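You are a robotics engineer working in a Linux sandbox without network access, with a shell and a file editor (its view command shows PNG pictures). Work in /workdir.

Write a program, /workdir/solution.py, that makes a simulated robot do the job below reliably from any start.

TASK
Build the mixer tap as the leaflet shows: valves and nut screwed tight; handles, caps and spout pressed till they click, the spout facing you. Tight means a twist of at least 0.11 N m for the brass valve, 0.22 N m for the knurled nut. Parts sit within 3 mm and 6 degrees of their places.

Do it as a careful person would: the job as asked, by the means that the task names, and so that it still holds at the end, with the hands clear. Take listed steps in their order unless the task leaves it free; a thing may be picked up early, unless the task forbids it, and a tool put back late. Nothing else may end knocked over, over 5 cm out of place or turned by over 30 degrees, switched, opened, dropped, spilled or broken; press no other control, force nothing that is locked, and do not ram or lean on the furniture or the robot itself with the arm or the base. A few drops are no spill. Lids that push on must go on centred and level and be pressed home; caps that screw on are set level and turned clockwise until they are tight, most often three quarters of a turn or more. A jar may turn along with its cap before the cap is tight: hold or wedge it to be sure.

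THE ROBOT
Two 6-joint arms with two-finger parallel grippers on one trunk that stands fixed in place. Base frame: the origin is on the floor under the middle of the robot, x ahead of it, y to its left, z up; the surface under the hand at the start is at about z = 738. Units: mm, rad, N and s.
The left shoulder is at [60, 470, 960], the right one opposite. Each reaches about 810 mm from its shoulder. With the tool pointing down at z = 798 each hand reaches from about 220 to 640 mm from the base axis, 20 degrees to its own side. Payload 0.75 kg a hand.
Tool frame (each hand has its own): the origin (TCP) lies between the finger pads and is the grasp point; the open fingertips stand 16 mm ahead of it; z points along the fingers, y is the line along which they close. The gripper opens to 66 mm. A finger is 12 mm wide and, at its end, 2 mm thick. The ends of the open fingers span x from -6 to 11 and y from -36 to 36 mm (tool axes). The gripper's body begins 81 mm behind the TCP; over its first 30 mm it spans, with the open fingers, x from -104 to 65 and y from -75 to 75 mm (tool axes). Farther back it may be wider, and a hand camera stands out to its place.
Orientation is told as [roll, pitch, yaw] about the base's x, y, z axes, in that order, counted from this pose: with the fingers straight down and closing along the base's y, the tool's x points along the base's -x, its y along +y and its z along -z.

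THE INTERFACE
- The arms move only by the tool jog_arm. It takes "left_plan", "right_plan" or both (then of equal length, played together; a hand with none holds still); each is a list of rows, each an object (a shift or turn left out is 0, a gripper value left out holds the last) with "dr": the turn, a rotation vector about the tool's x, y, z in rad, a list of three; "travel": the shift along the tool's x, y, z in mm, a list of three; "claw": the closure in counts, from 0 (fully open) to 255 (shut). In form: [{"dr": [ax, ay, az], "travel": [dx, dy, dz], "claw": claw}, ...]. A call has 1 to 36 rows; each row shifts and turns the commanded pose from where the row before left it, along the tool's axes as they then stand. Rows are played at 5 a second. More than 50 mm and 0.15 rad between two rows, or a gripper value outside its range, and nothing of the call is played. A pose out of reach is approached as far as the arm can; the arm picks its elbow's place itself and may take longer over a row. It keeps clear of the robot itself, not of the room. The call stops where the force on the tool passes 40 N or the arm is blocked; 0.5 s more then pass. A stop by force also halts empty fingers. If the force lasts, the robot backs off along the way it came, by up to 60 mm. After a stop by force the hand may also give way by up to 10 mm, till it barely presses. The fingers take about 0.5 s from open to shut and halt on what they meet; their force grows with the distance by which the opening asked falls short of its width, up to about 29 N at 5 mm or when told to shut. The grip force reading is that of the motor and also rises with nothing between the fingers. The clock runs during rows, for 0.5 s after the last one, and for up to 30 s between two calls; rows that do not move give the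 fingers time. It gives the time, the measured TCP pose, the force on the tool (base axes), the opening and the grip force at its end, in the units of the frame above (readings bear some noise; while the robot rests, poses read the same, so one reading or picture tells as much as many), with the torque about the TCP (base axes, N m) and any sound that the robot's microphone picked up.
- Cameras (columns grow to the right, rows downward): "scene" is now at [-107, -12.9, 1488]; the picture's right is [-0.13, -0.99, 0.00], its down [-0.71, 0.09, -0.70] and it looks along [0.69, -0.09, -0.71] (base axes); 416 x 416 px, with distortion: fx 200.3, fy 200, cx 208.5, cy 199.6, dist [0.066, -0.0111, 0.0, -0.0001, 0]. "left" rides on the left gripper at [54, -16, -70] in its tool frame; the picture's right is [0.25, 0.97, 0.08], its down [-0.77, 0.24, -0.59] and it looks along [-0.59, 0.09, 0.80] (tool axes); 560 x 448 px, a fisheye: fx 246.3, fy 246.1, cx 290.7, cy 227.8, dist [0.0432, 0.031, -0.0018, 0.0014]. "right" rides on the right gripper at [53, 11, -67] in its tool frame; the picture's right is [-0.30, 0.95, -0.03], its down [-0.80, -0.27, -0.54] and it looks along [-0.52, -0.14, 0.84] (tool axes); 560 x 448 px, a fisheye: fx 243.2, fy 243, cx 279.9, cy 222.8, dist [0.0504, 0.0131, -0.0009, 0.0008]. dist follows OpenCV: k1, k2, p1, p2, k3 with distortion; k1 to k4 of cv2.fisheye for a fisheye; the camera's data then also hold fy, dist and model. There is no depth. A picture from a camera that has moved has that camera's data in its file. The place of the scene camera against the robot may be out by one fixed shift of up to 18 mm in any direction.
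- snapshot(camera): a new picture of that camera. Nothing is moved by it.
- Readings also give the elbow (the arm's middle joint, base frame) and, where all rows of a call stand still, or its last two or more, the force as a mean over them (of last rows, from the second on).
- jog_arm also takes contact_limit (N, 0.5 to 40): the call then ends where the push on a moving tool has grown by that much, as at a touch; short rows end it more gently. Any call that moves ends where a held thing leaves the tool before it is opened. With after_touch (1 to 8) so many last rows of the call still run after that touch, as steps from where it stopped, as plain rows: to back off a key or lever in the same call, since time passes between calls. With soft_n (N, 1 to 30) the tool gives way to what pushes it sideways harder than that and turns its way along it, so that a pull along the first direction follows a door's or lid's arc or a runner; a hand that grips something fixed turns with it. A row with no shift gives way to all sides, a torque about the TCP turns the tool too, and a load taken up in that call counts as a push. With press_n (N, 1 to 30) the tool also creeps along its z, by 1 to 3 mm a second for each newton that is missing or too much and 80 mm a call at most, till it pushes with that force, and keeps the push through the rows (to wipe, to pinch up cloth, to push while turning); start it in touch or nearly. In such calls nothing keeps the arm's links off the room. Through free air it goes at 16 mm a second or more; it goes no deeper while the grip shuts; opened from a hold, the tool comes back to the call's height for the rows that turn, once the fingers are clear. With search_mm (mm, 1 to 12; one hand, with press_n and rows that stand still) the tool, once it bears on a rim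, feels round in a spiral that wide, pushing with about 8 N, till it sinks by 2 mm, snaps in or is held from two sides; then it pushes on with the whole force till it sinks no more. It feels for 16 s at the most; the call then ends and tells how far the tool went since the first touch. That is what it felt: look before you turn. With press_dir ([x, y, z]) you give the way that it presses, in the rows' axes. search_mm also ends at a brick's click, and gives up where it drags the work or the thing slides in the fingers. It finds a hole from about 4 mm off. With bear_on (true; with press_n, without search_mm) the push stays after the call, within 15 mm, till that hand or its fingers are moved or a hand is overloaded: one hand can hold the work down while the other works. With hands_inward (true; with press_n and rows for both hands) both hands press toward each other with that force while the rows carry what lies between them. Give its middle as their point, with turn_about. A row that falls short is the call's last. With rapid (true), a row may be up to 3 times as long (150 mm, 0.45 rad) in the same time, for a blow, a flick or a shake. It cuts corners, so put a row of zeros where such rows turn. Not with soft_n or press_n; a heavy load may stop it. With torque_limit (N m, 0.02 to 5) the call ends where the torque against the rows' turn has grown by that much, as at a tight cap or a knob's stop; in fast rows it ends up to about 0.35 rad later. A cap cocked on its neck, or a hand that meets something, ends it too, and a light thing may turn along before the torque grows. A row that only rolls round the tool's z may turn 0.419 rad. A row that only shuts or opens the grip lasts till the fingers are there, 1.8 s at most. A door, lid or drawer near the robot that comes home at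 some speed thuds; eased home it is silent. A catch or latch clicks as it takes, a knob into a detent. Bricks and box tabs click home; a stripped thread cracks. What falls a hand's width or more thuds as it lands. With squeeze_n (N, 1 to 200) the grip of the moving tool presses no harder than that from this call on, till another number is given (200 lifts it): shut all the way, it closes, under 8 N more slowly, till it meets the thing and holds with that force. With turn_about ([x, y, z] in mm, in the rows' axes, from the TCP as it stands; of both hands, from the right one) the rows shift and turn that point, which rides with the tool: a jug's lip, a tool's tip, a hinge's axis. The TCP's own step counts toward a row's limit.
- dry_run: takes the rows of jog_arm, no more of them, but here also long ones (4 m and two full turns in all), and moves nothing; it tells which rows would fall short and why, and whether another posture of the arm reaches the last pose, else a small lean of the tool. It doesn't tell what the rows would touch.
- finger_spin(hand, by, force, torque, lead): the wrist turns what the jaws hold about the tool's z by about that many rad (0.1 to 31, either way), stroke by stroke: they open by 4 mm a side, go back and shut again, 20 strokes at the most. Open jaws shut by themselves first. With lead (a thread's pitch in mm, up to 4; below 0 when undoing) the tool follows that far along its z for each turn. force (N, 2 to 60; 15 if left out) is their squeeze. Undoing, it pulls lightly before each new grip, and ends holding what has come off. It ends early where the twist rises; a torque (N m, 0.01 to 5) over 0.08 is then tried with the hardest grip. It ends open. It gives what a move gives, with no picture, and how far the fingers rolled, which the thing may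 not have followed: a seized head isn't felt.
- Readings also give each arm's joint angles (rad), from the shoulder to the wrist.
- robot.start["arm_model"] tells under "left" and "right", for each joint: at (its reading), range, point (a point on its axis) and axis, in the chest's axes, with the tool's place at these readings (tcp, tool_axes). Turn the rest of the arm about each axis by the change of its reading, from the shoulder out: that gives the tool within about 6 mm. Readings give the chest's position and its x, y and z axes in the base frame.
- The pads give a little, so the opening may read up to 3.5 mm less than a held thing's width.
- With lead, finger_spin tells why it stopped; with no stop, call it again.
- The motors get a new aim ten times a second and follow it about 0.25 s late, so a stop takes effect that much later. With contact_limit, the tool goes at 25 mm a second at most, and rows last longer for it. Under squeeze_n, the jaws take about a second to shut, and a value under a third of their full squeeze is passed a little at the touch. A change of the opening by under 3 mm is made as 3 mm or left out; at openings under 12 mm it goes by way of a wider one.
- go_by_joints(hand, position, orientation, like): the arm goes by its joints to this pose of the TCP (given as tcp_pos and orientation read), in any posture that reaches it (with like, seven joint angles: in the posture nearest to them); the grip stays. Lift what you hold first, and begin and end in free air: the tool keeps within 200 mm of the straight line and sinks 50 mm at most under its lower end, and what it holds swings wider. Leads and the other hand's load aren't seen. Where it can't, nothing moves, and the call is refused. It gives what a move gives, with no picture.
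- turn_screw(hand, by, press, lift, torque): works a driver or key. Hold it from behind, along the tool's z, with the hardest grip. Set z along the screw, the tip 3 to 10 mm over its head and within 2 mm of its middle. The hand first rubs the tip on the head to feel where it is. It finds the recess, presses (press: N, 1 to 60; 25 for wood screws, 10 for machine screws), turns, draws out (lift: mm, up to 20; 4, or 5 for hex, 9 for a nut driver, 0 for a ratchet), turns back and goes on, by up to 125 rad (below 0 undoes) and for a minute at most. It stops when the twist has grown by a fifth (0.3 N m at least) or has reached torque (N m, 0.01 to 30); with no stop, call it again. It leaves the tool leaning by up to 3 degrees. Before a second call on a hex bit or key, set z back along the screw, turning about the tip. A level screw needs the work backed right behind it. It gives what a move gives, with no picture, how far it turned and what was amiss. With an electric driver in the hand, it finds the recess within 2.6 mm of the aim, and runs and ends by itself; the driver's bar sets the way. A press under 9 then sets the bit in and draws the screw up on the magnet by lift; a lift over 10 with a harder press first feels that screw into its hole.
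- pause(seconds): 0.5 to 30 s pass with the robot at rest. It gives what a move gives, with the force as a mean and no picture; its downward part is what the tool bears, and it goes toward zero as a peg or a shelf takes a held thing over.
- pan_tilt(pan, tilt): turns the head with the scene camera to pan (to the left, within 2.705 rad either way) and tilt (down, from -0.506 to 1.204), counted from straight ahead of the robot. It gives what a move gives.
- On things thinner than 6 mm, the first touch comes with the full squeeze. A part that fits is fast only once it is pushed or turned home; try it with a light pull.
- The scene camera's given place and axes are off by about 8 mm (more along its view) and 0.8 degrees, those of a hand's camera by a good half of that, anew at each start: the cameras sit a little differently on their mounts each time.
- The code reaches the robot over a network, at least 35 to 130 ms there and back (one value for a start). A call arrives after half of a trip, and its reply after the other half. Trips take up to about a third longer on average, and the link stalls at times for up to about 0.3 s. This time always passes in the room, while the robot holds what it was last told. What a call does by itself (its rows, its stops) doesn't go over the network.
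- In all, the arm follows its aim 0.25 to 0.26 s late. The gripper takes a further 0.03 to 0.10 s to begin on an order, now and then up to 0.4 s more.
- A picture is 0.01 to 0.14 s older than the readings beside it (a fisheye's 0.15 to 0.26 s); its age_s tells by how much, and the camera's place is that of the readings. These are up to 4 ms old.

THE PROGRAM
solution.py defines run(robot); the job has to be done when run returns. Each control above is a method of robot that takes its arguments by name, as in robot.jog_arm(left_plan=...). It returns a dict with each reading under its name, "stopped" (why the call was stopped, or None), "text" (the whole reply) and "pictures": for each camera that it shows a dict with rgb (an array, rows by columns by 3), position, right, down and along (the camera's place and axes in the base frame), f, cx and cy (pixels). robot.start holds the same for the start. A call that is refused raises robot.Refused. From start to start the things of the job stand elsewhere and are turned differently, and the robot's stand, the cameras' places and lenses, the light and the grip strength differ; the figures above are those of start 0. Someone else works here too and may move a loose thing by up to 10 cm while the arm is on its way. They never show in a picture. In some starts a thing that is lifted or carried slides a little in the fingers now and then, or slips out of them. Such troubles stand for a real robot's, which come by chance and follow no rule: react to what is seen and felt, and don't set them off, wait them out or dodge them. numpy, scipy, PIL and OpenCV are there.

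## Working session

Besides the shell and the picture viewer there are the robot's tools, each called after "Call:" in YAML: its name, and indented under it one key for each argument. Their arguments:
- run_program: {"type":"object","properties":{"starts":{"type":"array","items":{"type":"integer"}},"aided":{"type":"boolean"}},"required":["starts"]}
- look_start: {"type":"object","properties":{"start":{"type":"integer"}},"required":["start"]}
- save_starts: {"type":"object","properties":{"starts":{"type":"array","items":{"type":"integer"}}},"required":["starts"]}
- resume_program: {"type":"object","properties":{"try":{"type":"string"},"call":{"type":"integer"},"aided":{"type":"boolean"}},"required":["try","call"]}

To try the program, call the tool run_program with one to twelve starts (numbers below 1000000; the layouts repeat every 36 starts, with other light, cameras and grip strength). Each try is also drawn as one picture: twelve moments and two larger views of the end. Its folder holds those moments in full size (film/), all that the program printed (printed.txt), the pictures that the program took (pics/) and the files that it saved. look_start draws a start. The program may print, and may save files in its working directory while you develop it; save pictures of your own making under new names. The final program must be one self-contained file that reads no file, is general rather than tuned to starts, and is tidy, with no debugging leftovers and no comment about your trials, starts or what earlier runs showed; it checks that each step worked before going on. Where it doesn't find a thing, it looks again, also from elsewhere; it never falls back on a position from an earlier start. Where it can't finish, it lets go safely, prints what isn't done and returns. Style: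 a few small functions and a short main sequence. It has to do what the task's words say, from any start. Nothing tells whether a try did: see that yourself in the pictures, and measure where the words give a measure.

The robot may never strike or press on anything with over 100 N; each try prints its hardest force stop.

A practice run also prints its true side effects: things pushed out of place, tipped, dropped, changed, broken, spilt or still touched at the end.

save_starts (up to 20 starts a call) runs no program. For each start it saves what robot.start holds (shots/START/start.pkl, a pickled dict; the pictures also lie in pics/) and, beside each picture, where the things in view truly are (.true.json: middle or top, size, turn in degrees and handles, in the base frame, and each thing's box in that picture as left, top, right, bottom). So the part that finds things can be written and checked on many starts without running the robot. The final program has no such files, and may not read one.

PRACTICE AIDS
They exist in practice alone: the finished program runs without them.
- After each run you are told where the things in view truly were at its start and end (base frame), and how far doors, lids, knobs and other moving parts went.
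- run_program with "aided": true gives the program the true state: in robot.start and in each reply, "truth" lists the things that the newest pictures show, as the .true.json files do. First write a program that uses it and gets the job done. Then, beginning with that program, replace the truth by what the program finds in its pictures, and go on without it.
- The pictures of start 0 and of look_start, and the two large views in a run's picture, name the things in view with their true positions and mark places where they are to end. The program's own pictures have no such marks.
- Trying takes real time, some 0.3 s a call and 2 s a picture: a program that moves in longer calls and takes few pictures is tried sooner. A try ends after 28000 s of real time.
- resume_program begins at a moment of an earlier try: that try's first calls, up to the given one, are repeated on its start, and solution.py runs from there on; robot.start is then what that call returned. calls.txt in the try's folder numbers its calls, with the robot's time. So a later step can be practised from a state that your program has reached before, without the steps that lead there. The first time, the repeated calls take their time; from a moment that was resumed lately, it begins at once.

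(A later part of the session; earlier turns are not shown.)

```bash
cd /workdir && sed -n 700,1250p solution.py
```

```text
            if self.arm.forward(via)[2, 3] > self.top:
                out, back = (self.grow(tree, via) for tree in trees)
                if out and back:
                    return out[1:] + back[-2::-1]
        raise Failed("no free way for the arm")


# ---------------------------------------------------------------- the work place

BOARD, SCALE, BODY = slice(12, 16), 16, slice(17, 20)
TABLE = solid(lattice((-900, 900), (-500, 500), (-60, -12)))
LEAFLET = solid([(x, y, z) for x in (-300, 300)
                 for y, z in ((185, -12), (265, 260), (450, 260), (450, -12))])
HOLDER = (345, 20.5, 2)
SPOUT_SPACE = solid(lattice((-16, 16), (-110, 12), (95, 190)))


@dataclass(eq=False)
class Part:
    """seat is its pose on the body, once it is there; fast tells that it is screwed or pressed home."""
    kind: str
    colour: str
    frame: np.ndarray
    seat: np.ndarray = None
    fast: bool = False


def flat(x, y, z, yaw, scale=1.0):
    return pose([0, 0, yaw, x, y, z]) @ scaled(scale)


def find_flat(view, kind, places, sigmas):
    """The best fit of a level thing near any of these (x, y, z, yaw, scale)."""
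    def fit_at(place):
        return Fit([(view, view.outline(SHAPES[kind], flat(*place)))],
                   lambda x: [inv(view.frame) @ flat(*x)], place, spread_of(sigmas))
    guesses = [pair for place in places for pair in list(zip(*fit_at(place).guesses(5000, 1.4)))[:3]]
    guesses.sort(key=lambda pair: -pair[1])
    return max((fit_at(x).refine(x, (5, 3, 2)) for x, _ in guesses[:16]), key=lambda fit: fit.support)


class World:
    """What is known: a Kalman filter over both arms' biases, board, scale and body, and the parts."""

    def __init__(self, robot):
        self.robot, self.ear = robot, Ear()
        self.arms = [Arm(robot, self.ear, side) for side in ("left", "right")]
        self.state = np.zeros(20)
        self.spread = np.zeros((20, 20))
        self.parts = []
        self.berth = None

    @property
    def scale(self):
        return self.state[SCALE]

    @property
    def board(self):
        return flat(*self.state[BOARD])

    @property
    def body(self):
        x, y, yaw = self.state[BODY]
        return flat(x, y, self.board[2, 3], yaw)

    @property
    def table(self):
        return self.board if self.berth is None else self.berth

    def other(self, arm):
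        return self.arms[arm is self.arms[0]]

    def at(self, x, y, z):
        """A shift by nominal lengths."""
        return at(x * self.scale, y * self.scale, z * self.scale)

    def shape(self, kind, frame):
        return SHAPES[kind].moved(frame @ scaled(self.scale))

    def standing(self, *but):
        """The parts that no hand holds, but for the named ones."""
        return [part for part in self.parts if part not in (*but, *(arm.held for arm in self.arms))]

    def loose(self, kind, colour):
        parts = [part for part in self.parts if (part.kind, part.colour) == (kind, colour) and part.seat is None]
        if not parts:
            raise Failed(f"no {kind} is in sight")
        return parts

    def solids(self, *but):
        """All that stands on the table, but for the named things."""
        things = [(kind, getattr(self, kind)) for kind in ("board", "body") if kind not in but]
        things += [(part.kind, part.frame) for part in self.standing(*but)]
        return Shape(solids=[piece for thing in things for piece in self.shape(*thing).solids])

    def obstacles(self, *but):
        spouts = [SPOUT_SPACE.moved(part.frame) for part in self.standing(*but) if part.kind == "spout"]
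        return join([self.solids(*but), (TABLE + LEAFLET).moved(self.table), *spouts])

    def overview(self, attempt):
        """Start afresh: find the board and the body roughly, with the head's camera."""
        if attempt:
            self.robot.pan_tilt(pan=0.25 * np.sin(2.4 * attempt), tilt=0.85)
        view = View(self.robot.snapshot(camera="scene")["pictures"]["scene"])
        places = [(x, y, 750, -pi / 2, 0.96) for x in (380, 480, 580) for y in range(-360, 361, 120)]
        board = find_flat(view, "board", places, (40, 50, 3, 0.1, 0.025))
        x, y, z, _, scale = board.x
        body = find_flat(view, "body", [(x, y, z, i * pi / 12, scale) for i in range(24)],
                         (60, 90, 0.1, 0.1, 0.001))
        if min(board.support, body.support) < 0.4:
            raise Failed("the board and the body are not in sight")
        bias = [0.018, 0.008, 0.008, 0.045, 0.035, 0.055]
        spread = spread_of(bias, bias, 20, 18, 8, 0.02, 0.025, 20, 18, 0.03)
        spread[[12, 13, 17, 18], [17, 18, 12, 13]] = 380, 310, 380, 310
        self.adopt(np.r_[self.state[:12], board.x, body.x[:2], body.x[3]], spread)
        self.read_labels([view])
        # Till it has been looked for, the spout counts as standing in its holder, to keep the arms off it.
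        self.parts = self.parts or [Part("spout", "chrome", self.board @ self.at(*HOLDER))]

    def read_labels(self, views):
        """The body's outline hardly tells front from back, but its red and blue labels do."""
        spots = lattice((-15, -5, 5, 15), (-6, 0, 6), [24.5])
        front = 0
        for view, x, y in product(views, (-80, 80), (-42, 42)):
            points = apply(self.body @ scaled(self.scale), spots + (x, y, 0))
            front -= np.sign(x) * view.shows(points, self.solids()) @ view.values(view.image, points) @ (1, 0, -1)
        self.adopt(self.state + np.eye(20)[19] * pi * (front < 0), self.spread)

    def shifted(self, board, body):
        """Take note that the board and the body were moved to about there."""
        state = self.state.copy()
        state[[12, 13, 15]], state[BODY] = [(*frame[:2, 3], yaw_of(frame)) for frame in (board, body)]
        self.adopt(state, self.spread + spread_of(np.zeros(12), 3, 3, 0, 0.01, 0, 4, 4, 0.04))

    def adopt(self, state, spread):
        """Take on a new estimate; the parts on the board and on the body go along."""
        before = inv(self.board)
        self.state, self.spread = state, spread
        for part in self.parts:
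            if part.seat is not None:
                part.frame = self.body @ part.seat
            elif (np.abs(apply(before, middle_of(self, part))[:2]) < np.multiply((390, 150), self.scale)).all():
                part.frame = self.board @ before @ part.frame

    def locate(self, arm, view, wide):
        """Work out where a hand's picture was taken, and learn from it. False if it can't."""
        own = slice(0, 6) if arm.side == "left" else slice(6, 12)

        def place(bias):
            tool = arm.forward(arm.angles + bias)
            view.frame = tool @ arm.mount
            view.cover = join(FINGER_SOLID.moved(tool @ frame @ at(dx, dy, 0))
                              for frame in finger_frames(arm.width) for dx, dy in ((1, 1), (-1, -1)))
            if arm.held:
                view.cover += self.shape(arm.held.kind, tool @ arm.hold @ at(0, 0, -1) @ scaled(1.08))

        def frames(x):
            camera = inv(arm.forward(arm.angles + x[own] + x[20:]) @ arm.mount)
            return [camera @ flat(*x[12:17]), camera @ flat(x[17], x[18], x[14], x[19], x[SCALE])]

        def amiss(found):
            return len(found) > 80 and found.mean() < 0.3

        place(self.state[own])
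        outlines = [(view, view.outline(SHAPES[kind], frame @ scaled(self.scale), self.solids(kind)))
                    for kind, frame in (("board", self.board), ("body", self.body))]
        spread = spread_of(np.zeros(12), 0.5, 0.5, 0, 0.001, 0, 1.5, 1.5, 0.01, [0.003] * 3, [0.005] * 3)
        spread[:20, :20] += self.spread
        fit = Fit(outlines, frames, np.r_[self.state, np.zeros(6)], spread)
        fit = fit.search(20000, 6) if wide else fit.search(500, 1)
        for i, shift in enumerate(((22, 22, 0, 0.035, 0, 0, 0, 0), (0, 0, 0, 0, 0, 20, 20, 0.12))):
            if wide and amiss(fit.found[i]):
                loose = spread_of(np.zeros(12), shift, np.zeros(6))
                moved = Fit(outlines, frames, fit.x, fit.covariance + loose).search(20000, 6)
                fit = Fit(outlines, frames, fit.mean, fit.spread + loose).refine(moved.x)
        located = fit.support > 0.4 and not any(map(amiss, fit.found))
        if located:
            self.adopt(fit.x[:20], fit.covariance[:20, :20])
            arm.bias = fit.x[own] + fit.x[20:]
        place(arm.bias)
        return located

    def look(self, arm, wide=False):
        view = arm.view()
        view.located = self.locate(arm, view, wide) or (not wide and self.locate(arm, view, True))
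        return view

    def load_points(self, arm):
        """Points on the hand and on what it holds, in the tool frame."""
        points = hand_points(arm.width)
        if arm.held:
            edges = self.shape(arm.held.kind, arm.hold).edges
            points = np.vstack([points, edges[::len(edges) // 200 * 2 + 1, 0]])
        return points

    def route(self, arm, goal):
        return Route(arm, self.load_points(arm), self.obstacles(), goal)

    def travel(self, arm, goal):
        """Bring an arm to the goal, after sending the other one out of its way."""
        other = self.other(arm)
        if goal is not arm.home and not other.busy and other.from_home > 60:
            self.travel(other, other.home)
        route = self.route(arm, goal)
        arm.follow(route.plain() or route.winding())

    def park(self):
        for arm in sorted(self.arms, key=lambda arm: arm.from_home):
            if arm.from_home > 60:
                self.travel(arm, arm.home)


# ---------------------------------------------------------------- finding the parts

@dataclass
class Kind:
    """What the hands need to know of one kind of part.

    grips: pairs of a height at which it can be held and its width there. sides: its symmetry.
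    entry, rest, level: the height of its foot over the board where it first meets the tap,
    where it comes to rest by itself, and where it is home.
    """
    count: int
    height: float
    grips: tuple
    sides: int
    entry: float
    rest: float
    level: float
    twist: float = 0
    press_width: float = None
    clicks: bool = False


KINDS = {
    "ring": Kind(2, 9, ((6.5, 45.4), (2.5, 45.4)), 24, 61, 50.4, 50.4),
    "valve": Kind(2, 54, ((18.5, 25.4),), 6, 62, 58.6, 51.2, twist=0.25),
    "cover": Kind(2, 28, ((17, 37),), 24, 81, 59.5, 59.5),
    "bush": Kind(1, 28, ((24, 32), (9, 24.8)), 24, 84.6, 76.6, 64.5, press_width=24),
    "nut": Kind(1, 24.5, ((13, 42.6),), 24, 92.5, 77.6, 71.6, twist=0.42),
    "handle": Kind(2, 25, ((20, 24), (8, 24)), 4, 105, 89, 88, press_width=17, clicks=True),
    "cap": Kind(2, 15, ((12, 20.6), (4, 20.6)), 24, 113, 109.8, 108.8, press_width=5, clicks=True),
    "spout": Kind(1, 187, ((120, 18.2), (70, 18.2)), 1, 96, 69.5, 68.5, clicks=True),
}

# The leaflet's order: each part's kind, its colour and its place along the body.
STEPS = [("ring", "grey", -80), ("ring", "grey", 80), ("valve", "brass", -80), ("valve", "brass", 80),
         ("cover", "grey", -80), ("cover", "grey", 80), ("bush", "grey", 0), ("nut", "grey", 0),
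         ("handle", "grey", -80), ("handle", "grey", 80), ("cap", "red", -80), ("cap", "blue", 80),
         ("spout", "chrome", 0)]


def fit_part(world, kind, frame, pivot, views, sigmas, others=Shape()):
    """A fit of a part's turn about the pivot and of its shift, and the pose for its result."""
    size, about = scaled(world.scale), inv(at(*pivot)) @ frame
    cameras = [inv(view.frame) for view in views]

    def placed(x):
        return at(*pivot) @ pose(x) @ about

    outlines = [(view, view.outline(SHAPES[kind], frame @ size, others)) for view in views]
    return Fit(outlines, lambda x: cameras @ (placed(x) @ size), np.zeros(6), spread_of(sigmas)), placed


def middle_of(world, part):
    return apply(part.frame, (0, 0, KINDS[part.kind].height * world.scale / 2))


def seat_of(world, part):
    """The part's pose on the body if it sits in one of its seats, else None."""
    kind, seen = KINDS[part.kind], inv(world.body) @ part.frame
    x, y, z = seen[:3, 3] / world.scale
    if z < kind.rest + 4 + (kind.rest - kind.level) / 3 and seen[2, 2] > np.cos(0.15):
        for name, _, place in STEPS:
            if name == part.kind and np.hypot(x - place, y) < 3.5:
                return flat(place * world.scale, 0, seen[2, 3], yaw_of(seen))
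    return None


def refit(world, part, views, sigmas):
    """Bring a part's pose up to date; tells how well it matches."""
    for share in (1, 0.3):
        fit, placed = fit_part(world, part.kind, part.frame, middle_of(world, part), views,
                               np.multiply(sigmas, share), world.solids(part))
        fit = fit.search(3000, 3, 1.5)
        part.frame = placed(fit.x)
    return fit.support


def beside_fingers(arm, view):
    """A view that was just taken, placed in an arm's tool frame."""
    placed = View(view.lens)
    placed.frame = inv(arm.tool) @ view.frame
    placed.cover = join(FINGER_SOLID.moved(frame @ at(dx, 0, 0.5))
                        for frame in finger_frames(arm.width) for dx in (-1, 1))
    return placed


def refit_hold(world, arm, views, hold):
    """See how the held part sits in the fingers, given how it sat; tells how well it matches."""
    def match(frame, *rounds):
        for sigmas in rounds:
            fit, placed = fit_part(world, arm.held.kind, frame, PINCH, views, sigmas)
            fit = fit.search(3000, 3, 1.5, (4, 2))
            frame = placed(fit.x)
        return fit.support, frame

    long = arm.held.kind == "spout"
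    fine = 0.012, 0.015, 0.02, 1, 0.5, 1
    wide = 0.02 + 0.06 * long * abs(hold[0, 2]), 0.1, 0.1, 4, 0.5, 4
    support, arm.hold = match(hold, fine, fine)
    swings = np.arange(-3, 4) * 0.2 if support < 0.45 else [0]
    slides = range(-16, 33, 8) if long else [0]
    slid = max((match(at(*PINCH) @ ry(swing) @ inv(at(*PINCH)) @ hold @ at(0, 0, -slide), wide, fine)
                for swing, slide in product(swings, slides)), key=lambda pair: pair[0])
    if slid[0] > max(0.35, support + (0.02 if long else 0.07)):
        support, arm.hold = slid
    return support


def calibrate(arm):
    """Bring an arm home, and find its camera's true seat."""
    arm.anchor()
    for turn in (0, 0.5, -0.5):
        arm.move(arm.home @ rz(turn), 35)
        views, widths = [], []
        for width in (20, 50, WIDEST):
            arm.open(width)
            views.append(arm.view())
            widths.append(arm.width)
        mount, support = fit_mount(views, widths, arm.mount)
        if support > 0.65:
            arm.mount = mount
            return
    raise Failed(f"the {arm.side} camera does not show its fingers")


def viewpoint(world, arm, target, distance, yaw):
    """A free pose from which the hand's camera sees the target, turned by about this yaw."""
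    obstacles, points = world.obstacles(), world.load_points(arm)
    ahead = np.arctan2(*(target - arm.shoulder)[1::-1])
    choices = product((0, 30, 60, 100, 150), (0, 0.25, 0.5, 0.75), np.arange(-4, 5) * 0.4)
    for more, lean, turn in sorted(choices, key=lambda c: c[0] / 60 + 2 * c[1] + abs(c[2])):
        tool = (at(*target) @ rz(ahead) @ ry(-lean) @ rz(yaw + turn - ahead) @ DOWN
                @ at(distance / 8 - 35, 0, -distance - more))
        if arm.reaches(tool) and obstacles.distance(apply(tool, points)).min() > 25 and world.route(arm, tool).plain():
            return tool
    return None


def stand_by(world, arm):
    """Bring a hand to where it sees the tap from its own side, out of the other one's way."""
    ahead = np.arctan2(*(world.body[:3, 3] - arm.shoulder)[1::-1])
    ahead = -arm.sign * np.clip(-arm.sign * ahead, 0.85, 1.1)
    arm.open()
    for away, lean in product((210, 260, 310, 360), (0.75, 0.95, 0.55)):
        tool = at(*world.body[:3, 3]) @ rz(ahead) @ at(-away, 0, 310) @ ry(-lean) @ DOWN
        path = arm.reaches(tool) and world.route(arm, tool).plain()
        if path:
            arm.follow(path)
            return
    raise Failed("no hand can watch the tap")


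def survey(world, attempt):
    """Pictures of the whole board from both hands, from other places at each attempt."""
    places = [(90, 0, 0), (70, -170, 0), (230, -170, 0), (400, -170, 0), (380, -90, -1.6), (340, 50, -1.6),
              (330, 110, 0), (110, 110, 0), *((x, -50, 1.6) for x in range(20, 501, 120))]
    stands, views = [], []
    for arm, (x, y, yaw) in product(world.arms, places + np.sin(2.4 * attempt) * np.array((40, 20, 0.5))):
        tool = viewpoint(world, arm, apply(world.board, (-arm.sign * x, y, 0)), 150, -arm.sign * yaw)
        if tool is not None:
            world.travel(arm, tool)
            stands.append((world.look(arm, wide=True), copy(arm)))
    world.read_labels([view for view, _ in stands if view.located])
    for view, board in [(view, world.board) for view, arm in stands if world.locate(arm, view, not view.located)]:
        drift = world.board @ inv(board)
        view.frame, view.cover = drift @ view.frame, view.cover.moved(drift)
        views.append(view)
    return views


# ---------------------------------------------------------------- picking and placing

PINCH = (2.5, 0, 11)


@dataclass
class Carry:
    """A way to bring a part to a frame; grip is the tool's pose in the part's frame."""
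    cost: float
    part: Part
    arm: Arm
    grip: np.ndarray
    width: float
    frame: np.ndarray


def pinching(frame, turn=0, lean=0):
    """The tool's pose with its fingertips on both sides of the frame's origin."""
    return frame @ rz(turn) @ ry(lean) @ DOWN @ inv(at(*PINCH))


def grips_of(world, part, heights=None):
    """The (grip, width, cost) in which a part can be held, but for its symmetry."""
    kind, shape, found = KINDS[part.kind], world.shape(part.kind, np.eye(4)), []
    turns = {"valve": [pi / 6], "handle": [pi / 4], "spout": np.radians(np.arange(0, 360, 10))}.get(part.kind, [0])
    places = [(world.at(0, 0, height) @ rz(turn), width, 4 * rank + 6 * (1 + np.sin(turn)) * (part.kind == "spout"))
              for rank, (height, width) in enumerate(heights or kind.grips) for turn in turns]
    if part.kind == "handle":
        places.append((world.at(0, 0, 14.3), 56, 5))
    elif abs(part.frame[2, 2]) < 0.5 and kind.height < WIDEST:
        places += [(world.at(0, 0, kind.height / 2) @ rx(tilt), kind.height, 4) for tilt in (-pi / 2, pi / 2)]
    for place, width, cost in places:
        points = hand_points(width * world.scale)
        margin = np.where(np.arange(len(points)) < len(GRIPPER_POINTS), 5, -1)
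        for lean in np.radians(np.arange(-170, 181, 10) if place[2, 2] > 0.5 else np.arange(0, 60, 10)):
            grip = pinching(place, 0, lean)
            if (shape.distance(apply(grip, points), 6) > margin).all():
                found.append((grip, width * world.scale, cost))
    return found


def strain(arm, tools):
    """How awkward each pose is for an arm; infinite where it is out of reach."""
    _, _, elbow, forearm, wrist, roll = np.moveaxis(arm.inverse(tools), -1, 0)
    steep = -tools[..., 2, 2]
    cost = (12 * (1 - steep) + 0.1 * roll ** 2 + 0.2 * forearm ** 2 + 8 * (0.95 - elbow).clip(0)
            + 6 * (0.55 - wrist).clip(0) + 10 * (np.abs(roll - arm.bias[5]) - 2.8).clip(0))
    return np.where((steep > 0.45) & arm.reaches(tools) & arm.reaches(at(0, 0, 35) @ tools), cost, np.inf)


def crowding(arm, tool, width, obstacles):
    """How tight the room is for the hand to come, open this wide, and lift; infinite where there is none."""
    points = hand_points(width)
    margin = np.r_[(-points[:, 2] / 14).clip(0, 6), np.full(len(FOREARM_POINTS), 8)]
    for place in (tool, tool @ at(0, 0, -45), at(0, 0, 35) @ tool, at(0, 0, 5) @ tool):
        room = (arm.gaps(arm.inverse(place), points, obstacles, 14) - margin).min()
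        if room < 0:
            return np.inf
    return max(0, 5 - room) ** 2 / 4


def easiest(arm, frame, sides, grip, width, obstacles):
    """The least cost of a grip among a part's symmetric poses, and the turn to that pose."""
    turns = np.array([rz(2 * pi * i / sides) for i in range(sides)])
    tools = frame @ turns @ grip
    strains, best = strain(arm, tools), (np.inf, None)
    for i in np.argsort(strains):
        if strains[i] < best[0] - 0.2:
            cost = strains[i] + crowding(arm, tools[i], width + 10, obstacles)
            best = (cost, turns[i]) if cost < best[0] else best
    return best


def pickups(world, part, frame, grips):
    """The carries that can begin with the part lying at this frame."""
    obstacles, found = world.obstacles(part), []
    for arm, (grip, width, extra) in product(world.arms, grips):
        cost, turn = easiest(arm, frame, KINDS[part.kind].sides, grip, width, obstacles)
        if cost < np.inf:
            found.append(Carry(cost + extra, part, arm, turn @ grip, width, frame))
    return found


def beginnings(world, part):
    """The carries that can begin now."""
    held = [Carry(0, part, arm, inv(arm.hold), arm.width, None) for arm in world.arms if arm.held is part]
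    return held or pickups(world, part, part.frame, grips_of(world, part))


def best_carry(world, part, starts, frames):
    """The cheapest of these carries that can end at one of the frames."""
    obstacles, best = world.obstacles(part), Carry(np.inf, part, None, None, 0, None)
    for start, frame in product(sorted(starts, key=lambda carry: carry.cost), frames):
        if start.cost < best.cost:
            cost, turn = easiest(start.arm, at(0, 0, 1) @ frame, KINDS[part.kind].sides, start.grip,
                                 start.width, obstacles)
            if start.cost + 1.5 * cost < best.cost:
                best = replace(start, cost=start.cost + 1.5 * cost, frame=frame @ turn)
    return best


def lying(world, kind):
    """A part's pose when it lies on its side, with its middle over the origin."""
    tilt, lift = {"bush": (1.41, 14.5), "valve": (pi / 2, 11)}.get(kind, (pi / 2, KINDS[kind].grips[0][1] / 2))
    return world.at(0, 0, lift) @ rx(tilt) @ world.at(0, 0, -KINDS[kind].height / 2) @ rz(pi / 2 * (kind == "spout"))


def free_spots(world, part, keep_out):
    """Places on the board with room round them, the roomiest first."""
    points = apply(world.board @ scaled(world.scale), lattice(range(-340, 301, 10), range(-115, 116, 10), [7]))
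    room = (Shape(solids=world.solids(part).solids[1:]) + keep_out).distance(points, 70)
    spots = []
    while room.max() > 36 and len(spots) < 14:
        spots.append(points[room.argmax()])
        room[norm(points - spots[-1], axis=1) < 60] = 0
    return [at(*spot) @ world.at(0, 0, -7) for spot in spots]


def best_relay(world, part, seats, keep_out=Shape()):
    """The carry to a free spot from which the part is easiest to bring to one of the seats."""
    upright = [] if part.kind in ("valve", "spout") else [np.eye(4)]
    sideways = [rz(i * pi / 4) @ lying(world, part.kind) for i in range(8)]
    rests = upright if upright and part.frame[2, 2] > 0.7 else upright + sideways
    starts, grips, best = beginnings(world, part), grips_of(world, part), (np.inf, None)
    for spot, rest in product(free_spots(world, part, keep_out), rests):
        first = best_carry(world, part, starts, [spot @ rest])
        if first.cost < best[0]:
            again = pickups(world, part, first.frame, grips)
            stranded = 100 - 30 * rest[2, 2] + abs(spot[1, 3]) / 5 if again else np.inf
            cost = first.cost + min(stranded, best_carry(world, part, again, seats).cost)
            best = (cost, first) if cost < best[0] else best
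    if best[1] is None:
        raise Failed(f"the {part.kind} can't be taken where it lies")
    return best[1]


def approach(world, arm, part, grip, width):
    """Bring the open fingers round a part, looking again on the way."""
    obstacles = world.obstacles(part)
    openings = [opening for opening in (WIDEST, width + 20, width + 10) if opening <= WIDEST]
    arm.open(min(openings, key=lambda opening: round(min(99, crowding(arm, part.frame @ grip, opening, obstacles)))))
    world.travel(arm, part.frame @ grip @ at(0, 0, -80 if part.kind == "spout" else -50))
    turn = 0.001 if KINDS[part.kind].sides == 24 and abs(part.frame[2, 2]) > 0.8 else 0.1
    for share in (1, 0.4):
        if refit(world, part, [world.look(arm)], np.multiply((0.02, 0.02, turn, 5, 5, 0.5), share)) < 0.38:
            raise Failed(f"the {part.kind} is not where it was")
        arm.settle(part.frame @ grip @ at(0, 0, -35), part.frame @ grip @ at(0, 0, -22), 3 * share)
    arm.move(part.frame @ grip, 4)
    if norm((arm.tool - part.frame @ grip)[:3, 3]) > 1.5:
        arm.settle(part.frame @ grip @ at(0, 0, -15), part.frame @ grip, 1.2)


def pick(world, carry):
    arm, part = carry.arm, carry.part
    if arm.held is part:
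        return
    approach(world, arm, part, carry.grip, carry.width)
    arm.shut()
    if not -4.5 < arm.width - carry.width < 1.5:
        raise Failed(f"the fingers missed the {part.kind}")
    aside = apply(inv(arm.tool) @ part.frame @ carry.grip, PINCH)[1]
    arm.held, arm.hold = part, at(0, -aside, 0) @ inv(arm.tool) @ part.frame
    part.seat, part.fast = None, False
    arm.move(at(0, 0, 40) @ arm.tool, 6)


def watch(world, arm, *moves):
    """Look at the held part and at the tap: from where the hand is, and after each of these moves.
```

```bash
cd /workdir && sed -n 1250,1660p solution.py
```

```text
    The hand that holds the spout sees it end on, so the other hand looks as well.
    """
    hold, views = arm.hold, []
    for move in (None, *moves):
        if move:
            move()
        seen = [world.look(each) for each in [world.other(arm)] * (arm.held.kind == "spout") + [arm]]
        if not all(view.located for view in seen):
            raise Failed("the tap is not where it was")
        views += [beside_fingers(arm, view) for view in seen]
        if arm.width < 3 or refit_hold(world, arm, views, hold) < 0.3:
            raise Failed(f"the {arm.held.kind} has slipped")


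def lower(arm, goal, start, end):
    """Let the held part down gently along goal(height); tells the height at which it stops."""
    def height():
        return apply(arm.tool, arm.hold[:3, 3])[2] - apply(goal(0), arm.hold[:3, 3])[2]

    arm.run_in(goal(start + 14), goal(start - 2), push=0)
    stalls = 0
    while stalls < 2 and height() > end - 2.5:
        before = height()
        arm.move(goal(before - (6 if before > end + 8 and not stalls else 2.5)), 2, push=1 + 2 * stalls)
        stalls = stalls + 1 if height() > before - 0.8 else 0
    return height()


def release(world, arm):
    part, arm.held = arm.held, None
    part.frame = arm.tool @ arm.hold
    arm.relax()
    arm.open(arm.width + 12)
    arm.move(arm.tool @ at(0, 0, -80 if part.kind == "spout" else -40))


def put_down(world, carry):
    arm = carry.arm

    def goal(height):
        return at(0, 0, height) @ carry.frame @ inv(arm.hold)

    pick(world, carry)
    world.travel(arm, goal(35))
    refit_hold(world, arm, [beside_fingers(arm, world.look(arm))], arm.hold)
    lower(arm, goal, 3, 0)
    release(world, arm)
    carry.part.frame = carry.frame


# ---------------------------------------------------------------- searching for loose parts

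TINTS = {"wood": (0.03, -0.03), "grey": (-0.15, 0.3), "brass": (0.12, -0.55),
         "red": (0.9, 0.2), "blue": (-0.5, 0.9)}
SURE, LIKELY = 0.44, 0.31


def tint_map(world, view):
    """For each pixel, the number of its colour. Colours are told against the board's wood."""
    def chroma(colours):
        return np.log((colours[..., ::2] + 5) / (colours[..., 1:2] + 5))

    wood = apply(world.board, lattice(range(-340, 341, 20), range(-130, 131, 20), [0]))
    shown = view.shows(wood, world.solids())
    wood = np.median(view.values(view.image, wood)[shown if shown.any() else ...], 0)
    misses = [norm(chroma(view.image) - chroma(wood) - tint, axis=2) for tint in TINTS.values()]
    return np.argmin(misses, 0).astype("u1")


def tinted(view, colour):
    """The pixels of a view that have this colour."""
    return (view.tints == list(TINTS).index(colour)).astype("f4")


def grounded(world, points):
    """The places on the table, the board or the body that lie under these points."""
    points, fixed = np.array(points), world.solids(*world.parts)
    points[:, 2] = world.board[2, 3] - 12 * world.scale
    for level in world.board[2, 3] + np.multiply((0, 8, 24.3, 48.7), world.scale):
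        points[fixed.distance(points * (1, 1, 0) + (0, 0, level - 1), 1) < 0, 2] = level
    return points


def sites(world, views, colour):
    """The places round which the pictures are richest in bent edges and in this colour."""
    points = apply(between(world.board, world.table, 0.5), lattice(range(-600, 601, 5), range(-260, 221, 5), [0]))
    points, logs, shown = grounded(world, points), [], []
    for view in views:
        field = view.edge_map(1.0).astype("f4") / 1000
        total, straight, tint = (cv2.GaussianBlur(image, (0, 0), 13)
                                 for image in (norm(field, axis=2), field, tinted(view, colour)))
        rich = (0.01 + total - norm(straight, axis=2)) * (0.01 + tint).clip(0, 0.25)
        logs.append(np.log(1e-6 + view.values(rich, points + (0, 0, 14))))
        shown.append(view.shows(points + (0, 0, 14), world.solids()))
    seen = np.sum(shown, 0)
    score = np.exp(np.sum(logs, 0, where=np.array(shown)) / seen.clip(1)) * (seen > 2)
    score[points[:, 2] > world.board[2, 3] + 15] *= 0.15
    for _ in range(30):
        site = points[score.argmax()]
        score -= 1.2 * score.max() * np.exp(-0.5 * (norm((points - site)[:, :2], axis=1) / 18) ** 2)
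        yield site


def upended(world, kind):
    """A part's pose upside down. A ring counts as the same either side up."""
    return np.eye(4) if kind == "ring" else world.at(0, 0, KINDS[kind].height) @ rx(pi)


def rests(world, kind, site):
    """The poses in which a part may lie there: any side up, on each level nearby or across a step."""
    x, y, z = (grounded(world, site + around(16, 18)) - site).round(1).T
    planes = [at(0, 0, level) for level in {0, *z}]
    for tilt in (0.3, 0.5, 0.7) if np.ptp(z) > 9 else ():
        edge = np.array([y @ z, -x @ z, 1e-6])
        planes.append(pose([*edge * tilt / norm(edge), 0, 0, z.min() + 17 * tilt]))
    upright = np.eye(4), upended(world, kind)
    poses = [rz(i * pi / 6) @ way for i in range(max(1, 12 // KINDS[kind].sides)) for way in upright]
    poses += [rz(i * pi / 6) @ lying(world, kind) for i in range(0 if kind == "ring" else 12)]
    return [at(*site) @ plane @ way for plane, way in product(planes, poses)]


def clearest(world, views, point):
    """The six views that show this place best."""
    spots, solids = point + around(8, 16), world.solids()
    worth = [view.shows(spots, solids).mean() ** 2 / norm(view.eye - point) for view in views]
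    return [views[i] for i in np.argsort(worth)[:-7:-1]]


def merit(world, views, part):
    """Fit a supposed part closely; tells how well its edges, its colour and its way of lying agree."""
    solids, views = world.solids(), clearest(world, views, middle_of(world, part))
    for share in (1, 1, 0.4):
        fit, placed = fit_part(world, part.kind, part.frame, middle_of(world, part), views,
                               np.multiply((0.1, 0.1, 0.15, 3, 3, 2), share), solids)
        fit = fit.thinned().search(500, 1, 1.0, (3, 2))
        part.frame = placed(fit.x)
        if fit.support < 0.28:
            return 0
    inner = part.frame @ world.at(0, 0, KINDS[part.kind].height / 10) @ scaled(0.8 * world.scale)
    coloured = sum(view.values(tinted(view, part.colour), apply(inner, edges[:, 0])).sum()
                   for view, edges in fit.outlines if len(edges))
    found, points = np.concatenate(fit.found), world.shape(part.kind, part.frame).edges[:, 0]
    if coloured < len(found) / 2 or solids.distance(points).min() < -7:
        return 0
    sunk = (grounded(world, points) - points)[:, 2].clip(0).mean()
    on_body = middle_of(world, part)[2] > world.board[2, 3] + 29
    return (found.sum() / (len(found) + 50 * (part.colour == "grey"))
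            + 0.02 * part.frame[2, 2] - 0.025 * sunk - 0.07 * on_body)


def matches(world, views, kind, colour, frames):
    """The best matches near any of these frames, each with its merit."""
    parts, scores = [Part(kind, colour, frame) for frame in frames], []
    near = clearest(world, views, middle_of(world, parts[0]))[:4]
    for part in parts:
        fit, placed = fit_part(world, kind, part.frame, middle_of(world, part), near, (0.01, 0.01, 0.15, 10, 10, 0.1))
        draws, agreement = fit.thinned().guesses(2000 if kind == "valve" else 600, 1.5)
        part.frame = placed(draws[0])
        scores.append(agreement[0])
    found = [(merit(world, views, parts[i]), parts[i]) for i in np.argsort(scores)[-3:]]
    reverse = Part(kind, colour, max(found, key=lambda match: match[0])[1].frame @ upended(world, kind))
    return found + [(merit(world, views, reverse), reverse)]


def settled(world, part):
    """The nearest pose in which a part can truly lie: square on what is under it, a valve on one of its flats."""
    middle, axis = middle_of(world, part), part.frame[:3, 2]
    heading, tilt = rz(np.arctan2(axis[0], -axis[1])), np.arctan2(norm(axis[:2]), axis[2])
    roll = 0 if part.kind == "valve" and abs(axis[2]) < 0.7 else yaw_of(inv(heading @ rx(tilt)) @ part.frame)
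    tilt -= wrap(4 * tilt) / 4 * (abs(wrap(4 * tilt)) < 0.36)
    frame = at(*middle) @ heading @ rx(tilt) @ rz(roll) @ world.at(0, 0, -KINDS[part.kind].height / 2)
    gap = world.shape(part.kind, frame).edges[:, 0, 2].min() - grounded(world, [middle])[0, 2]
    return at(0, 0, -gap * (abs(gap) < 4)) @ frame


def missing(world, colour):
    """The kinds of this colour of which a part has yet to be found."""
    lack = Counter(step[:2] for step in STEPS) - Counter((part.kind, part.colour) for part in world.parts)
    return [kind for kind, its in lack if its == colour]


def accept(world, found, least):
    """Take the best of these matches for missing parts, each in a place of its own."""
    for worth, part in sorted(found, key=lambda match: -match[0]):
        free = world.solids("board", "body").distance(middle_of(world, part)[None]) > 3
        if worth > least and free and part.kind in missing(world, part.colour):
            part.seat = seat_of(world, part)
            if part.seat is None and part.kind != "spout":
                part.frame = settled(world, part)
            world.parts.append(part)
    return found


def find_parts(world, views):
    """Search the pictures for all parts that are neither held nor on the tap: first where they were."""
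    former = [part for part in world.standing() if part.seat is None]
    world.parts = [part for part in world.parts if part not in former]
    if missing(world, "chrome"):
        find_spout(world, views, [part.frame for part in former if part.kind == "spout"])
    found = accept(world, [(merit(world, views, part), part) for part in former if part.kind != "spout"], SURE)
    for colour in TINTS:
        for site in sites(world, views, colour):
            if not missing(world, colour):
                break
            found += accept(world, [match for kind in missing(world, colour)
                                    for match in matches(world, views, kind, colour, rests(world, kind, site))], SURE)
    accept(world, found, LIKELY)


def find_spout(world, views, former):
    """The spout stands in its holder or on the tap, turned any way, or else it lies somewhere."""
    def match(frames, sigmas, count):
        guesses = []
        for frame in frames:
            middle = apply(frame, (0, -30, 110))
            fit, placed = fit_part(world, "spout", frame, middle, clearest(world, views, middle)[:4], sigmas)
            draws, agreement = fit.guesses(count, 2.0)
            guesses.append((agreement[0], Part("spout", "chrome", placed(draws[0]))))
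        best = [part for _, part in sorted(guesses, key=lambda guess: -guess[0])[:6]]
        return [(refit(world, part, clearest(world, views, middle_of(world, part)), (0.03, 0.03, 0.05, 3, 3, 3)), part)
                for part in best]

    turns = [rz(i * pi / 12) for i in range(24)]
    stands = world.board @ world.at(*HOLDER), world.body @ world.at(0, 0, KINDS["spout"].rest)
    found = match(former + [stand @ turn for stand, turn in product(stands, turns)], (0.04, 0.04, 0.08, 4, 4, 1), 2000)
    accept(world, found, SURE)
    if missing(world, "chrome"):
        spots = apply(world.board, lattice(range(-440, 441, 80), range(-160, 161, 80), [0]))
        frames = [at(*spot) @ turn @ lying(world, "spout") @ side
                  for spot, turn, side in product(spots, turns, turns[::12])]
        accept(world, found + match(frames, (0.06, 0.06, 0.08, 28, 28, 6), 3000), LIKELY)


def look_round(world, attempt=0):
    """Find the board, the body and all loose parts afresh."""
    views = survey(world, attempt) if world.parts else []
    if len(views) < 20:
        world.park()
        world.overview(attempt)
        views = survey(world, attempt)
    if len(views) < 13:
        raise Failed("the board and the body are not in sight")
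    for view in views:
        view.tints = tint_map(world, view)
    find_parts(world, views)


# ---------------------------------------------------------------- bringing the work within reach

def take_hold(world, arm, tool, opening):
    """Bring the open fingers round something on the board; tool() tells where by the latest picture."""
    arm.open(opening)
    world.travel(arm, tool() @ at(0, 0, -75))
    if not world.look(arm).located:
        raise Failed("the board is not where it was")
    arm.settle(tool() @ at(0, 0, -45), tool() @ at(0, 0, -28), 2)
    arm.move(tool(), 5)


def let_go(world, arms):
    for arm in arms:
        arm.relax()
    for arm in arms:
        arm.open(arm.width + 14)
        arm.move(arm.tool @ at(0, 0, -75))
        arm.anchor()
        arm.open()
        arm.busy = False
    if not any([world.look(arm, wide=True).located for arm in arms]):
        raise Failed("the board is not where it was")


def best_grip(arm, frames, grips, width, obstacles):
    """The cost and the best of these grips on something that is to go through the frames."""
    tools = np.array([frame @ grips for frame in frames])
    costs, best = strain(arm, tools).max(0), (np.inf, None)
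    for i in np.argsort(costs):
        if costs[i] < best[0] - 0.2 and np.abs(np.diff(arm.inverse(tools[:, i]), axis=0)).max() < 2:
            cost = (costs[i] + crowding(arm, tools[0, i], width, obstacles)
                    + max(crowding(arm, tool, width, Shape()) for tool in tools[::-4, i]))
            best = (cost, grips[i]) if cost < best[0] else best
    return best


def set_aside(world, part, body, keep_out):
    uncover(world, [part])
    seats = [body @ seat for kind, _, x in STEPS if kind == part.kind for seat in seats_of(world, kind, x)]
    put_down(world, best_relay(world, part, seats, keep_out))


def swing_spout(world, spout):
    """Swing the spout a quarter turn in its holder, with the fingers as a fork over its arch."""
    arm, foot, yaw = world.arms[1], at(*spout.frame[:3, 3]), yaw_of(inv(world.board) @ spout.frame)
    angles = np.linspace(0, pi / 2 * (yaw < pi / 4) - yaw, 20)
    turns = np.array([inv(spout.frame) @ foot @ rz(angle) @ inv(foot) @ spout.frame for angle in angles])
    grips = np.array([pinching(world.at(0, -48, 175), turn) for turn in (-pi / 2, pi / 2)])
    cost, grip = best_grip(arm, spout.frame @ turns, grips, WIDEST, world.obstacles(spout))
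    if cost < np.inf:
        take_hold(world, arm, lambda: spout.frame @ grip, WIDEST)
        arm.open(26)
        arm.follow(arm.inverse(spout.frame @ turns @ grip), push=0)
        spout.frame = spout.frame @ turns[-1]
        let_go(world, [arm])
        if refit(world, spout, [world.look(arm)], (0.02, 0.02, 0.15, 3, 3, 0.5)) < 0.35:
            raise Failed("the spout did not swing")


def uncover(world, parts):
    """Swing the spout away if one of these parts lies under it."""
    for spout, part in product(world.standing(*parts), set(parts) & set(world.standing())):
        if spout.kind == "spout" and spout.seat is None and spout.frame[2, 2] > 0.9:
            outlet = apply(spout.frame @ scaled(world.scale), (0, -96, 105))
            if norm((middle_of(world, part) - outlet)[:2]) < (60 if part.kind == "cap" else 75):
                swing_spout(world, spout)
                return


def slide_board(world, goal):
    """Slide the board over the table, each hand holding one of its pegs."""
    frames = [between(world.board, goal, u) for u in np.linspace(0, 1, 21)]
    for part in world.standing():
        points = world.shape(part.kind, part.frame).edges[:, 0]
        on_table = points[:, 2].min() < goal[2, 3] - 4
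        if on_table and min(world.shape("board", frame).distance(points).min() for frame in frames) < 15:
            set_aside(world, part, world.body, Shape())
    for arm in world.arms:
        options = []
        for x, y, width in ((270, -95, 38), (190, 0, 45)):
            grips = np.array([pinching(world.at(-arm.sign * x, y, 9), i * pi / 12, lean)
                              for i in range(24) for lean in np.radians(np.arange(-40, 41, 10))])
            options.append((*best_grip(arm, frames, grips, width, world.obstacles()), width))
        cost, grip, width = min(options, key=lambda option: option[0])
        if cost == np.inf:
            raise Failed("no peg of the board is free")
        take_hold(world, arm, lambda: world.board @ grip, width)
        arm.busy = True
    for arm in world.arms:
        arm.shut()
    holds = [inv(world.board) @ arm.tool for arm in world.arms]
    frames = [between(world.board, goal, u) for u in np.linspace(0, 1, 21)]
    reply = world.robot.jog_arm(**{f"{arm.side}_plan": arm.rows_along(arm.inverse(frames @ hold), 0)
                                   for arm, hold in zip(world.arms, holds)})
    for arm in world.arms:
        arm.read(reply)
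    (a, b), (c, d) = [hold[:3, 3] for hold in holds], [arm.tool[:3, 3] for arm in world.arms]
    yaw = np.arctan2(*(d - c)[1::-1]) - np.arctan2(*(b - a)[1::-1])
    board = at(*(c + d) / 2) @ rz(yaw) @ at(*(a + b) / -2)
    world.shifted(board, board @ inv(world.board) @ world.body)
    let_go(world, world.arms)


def reach_to(world, points):
    """How far each point is from each shoulder, seen from above."""
    return np.array([norm((points - arm.shoulder)[..., :2], axis=-1) for arm in world.arms])


def bring_near(world, to_lift):
    """Slide the board to where one hand can lift the body, or to where both can work on it."""
    def flaw(board):
        reach = reach_to(world, apply(board @ inv(world.board) @ world.body, [(-80, 0, 0), (0, 0, 0), (80, 0, 0)]))
        front = apply(board @ scaled(world.scale), [(-390, -150, 0), (390, -150, 0)])[:, 0].min()
        cost = max(0, 225 - front) / 3 + norm((board - world.board)[:2, 3]) / 100
        if to_lift:
            return cost + max(0, reach[:, 1].min() - 425) / 18
        return cost + max(0, reach.min(0).max() - 540) / 8 + (reach[:, 1] - 610).clip(0).sum() / 35

    best = min((world.berth @ at(x, y, 0) for x in range(-160, 201, 10) for y in range(-100, 1, 10)), key=flaw)
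    if flaw(world.board) > flaw(best) + 1.5:
        slide_board(world, best)


def plan_turn(world, angle):
    """The poses through which the body is carried to turn it, and the loose parts in its way."""
    def gaps(frames, things):
        middles, radii = map(np.array, zip(*things))
        local = np.einsum("fij,tj->fti", inv(frames), np.c_[middles, np.ones(len(middles))])[..., :2]
        return norm((np.abs(local) - np.multiply((130, 55), world.scale)).clip(0), axis=2).min(0) - radii

    loose = [part for part in world.standing() if part.seat is None]
    parts = [(middle_of(world, part), 28 if part.kind in ("handle", "valve") else 22) for part in loose]
    pegs = [piece[1:] for piece in world.shape("board", world.board).solids[1:]]
    room, near = (np.minimum(9, gaps([world.body], things) - 1) for things in (pegs, parts))
    even, best = np.linspace(0, 1, 33), (np.inf, None, None)
    early, late = (3 * even).clip(0, 1), (1.5 * even - 0.5).clip(0, 1)
    orders = (early, late), (even, even), (1 - early[::-1], 1 - late[::-1])
    for x, y, (shifts, turns) in product(range(-30, 31, 10), range(-70, 71, 10), orders):
        way = apply(world.board, (x, y, 0)) - world.body[:3, 3]
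        frames = np.array([at(*way * s) @ world.body @ rz(angle * t) for s, t in zip(shifts, turns)])
        clear, struck = gaps(frames, pegs), gaps(frames, parts) < near
        before, after = reach_to(world, frames[[0, -1], :3, 3]).min(0)
        cost = (2.5 * struck.sum() + 3 * (room - clear).clip(0).sum() + max(0, 18 - clear.min()) / 6 + norm(way) / 50
                + max(0, before - after) / 30 + max(0, after - 480) / 15 + max(0, 335 - frames[-1, 0, 3]) / 5)
        if cost < best[0]:
            best = cost, frames, [part for part, hit in zip(loose, struck) if hit]
    return best[1:]


def carry_body(world, frames):
    """Take the body by its middle, ease its weight and slide it through these poses while the grip lasts."""
    grips = np.array([pinching(world.at(0, 0, 33), turn, lean) for turn in (0, pi) for lean in (0, -0.2, 0.2)])
    cost, grip, arm = min(((*best_grip(arm, frames, grips, WIDEST, world.obstacles()), arm) for arm in world.arms),
                          key=lambda option: option[0] + norm(frames[0, :3, 3] - option[2].shoulder) / 20)
    if cost == np.inf:
        raise Failed("the body is out of reach")
    moves = inv(world.body) @ frames
    take_hold(world, arm, lambda: world.body @ grip, WIDEST)
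    arm.shut()
    start, width, grip = arm.tool, arm.width, inv(world.body) @ arm.tool
    legs = np.array_split(world.body @ moves @ grip, 11)
    rise, pried = 0, 0
```

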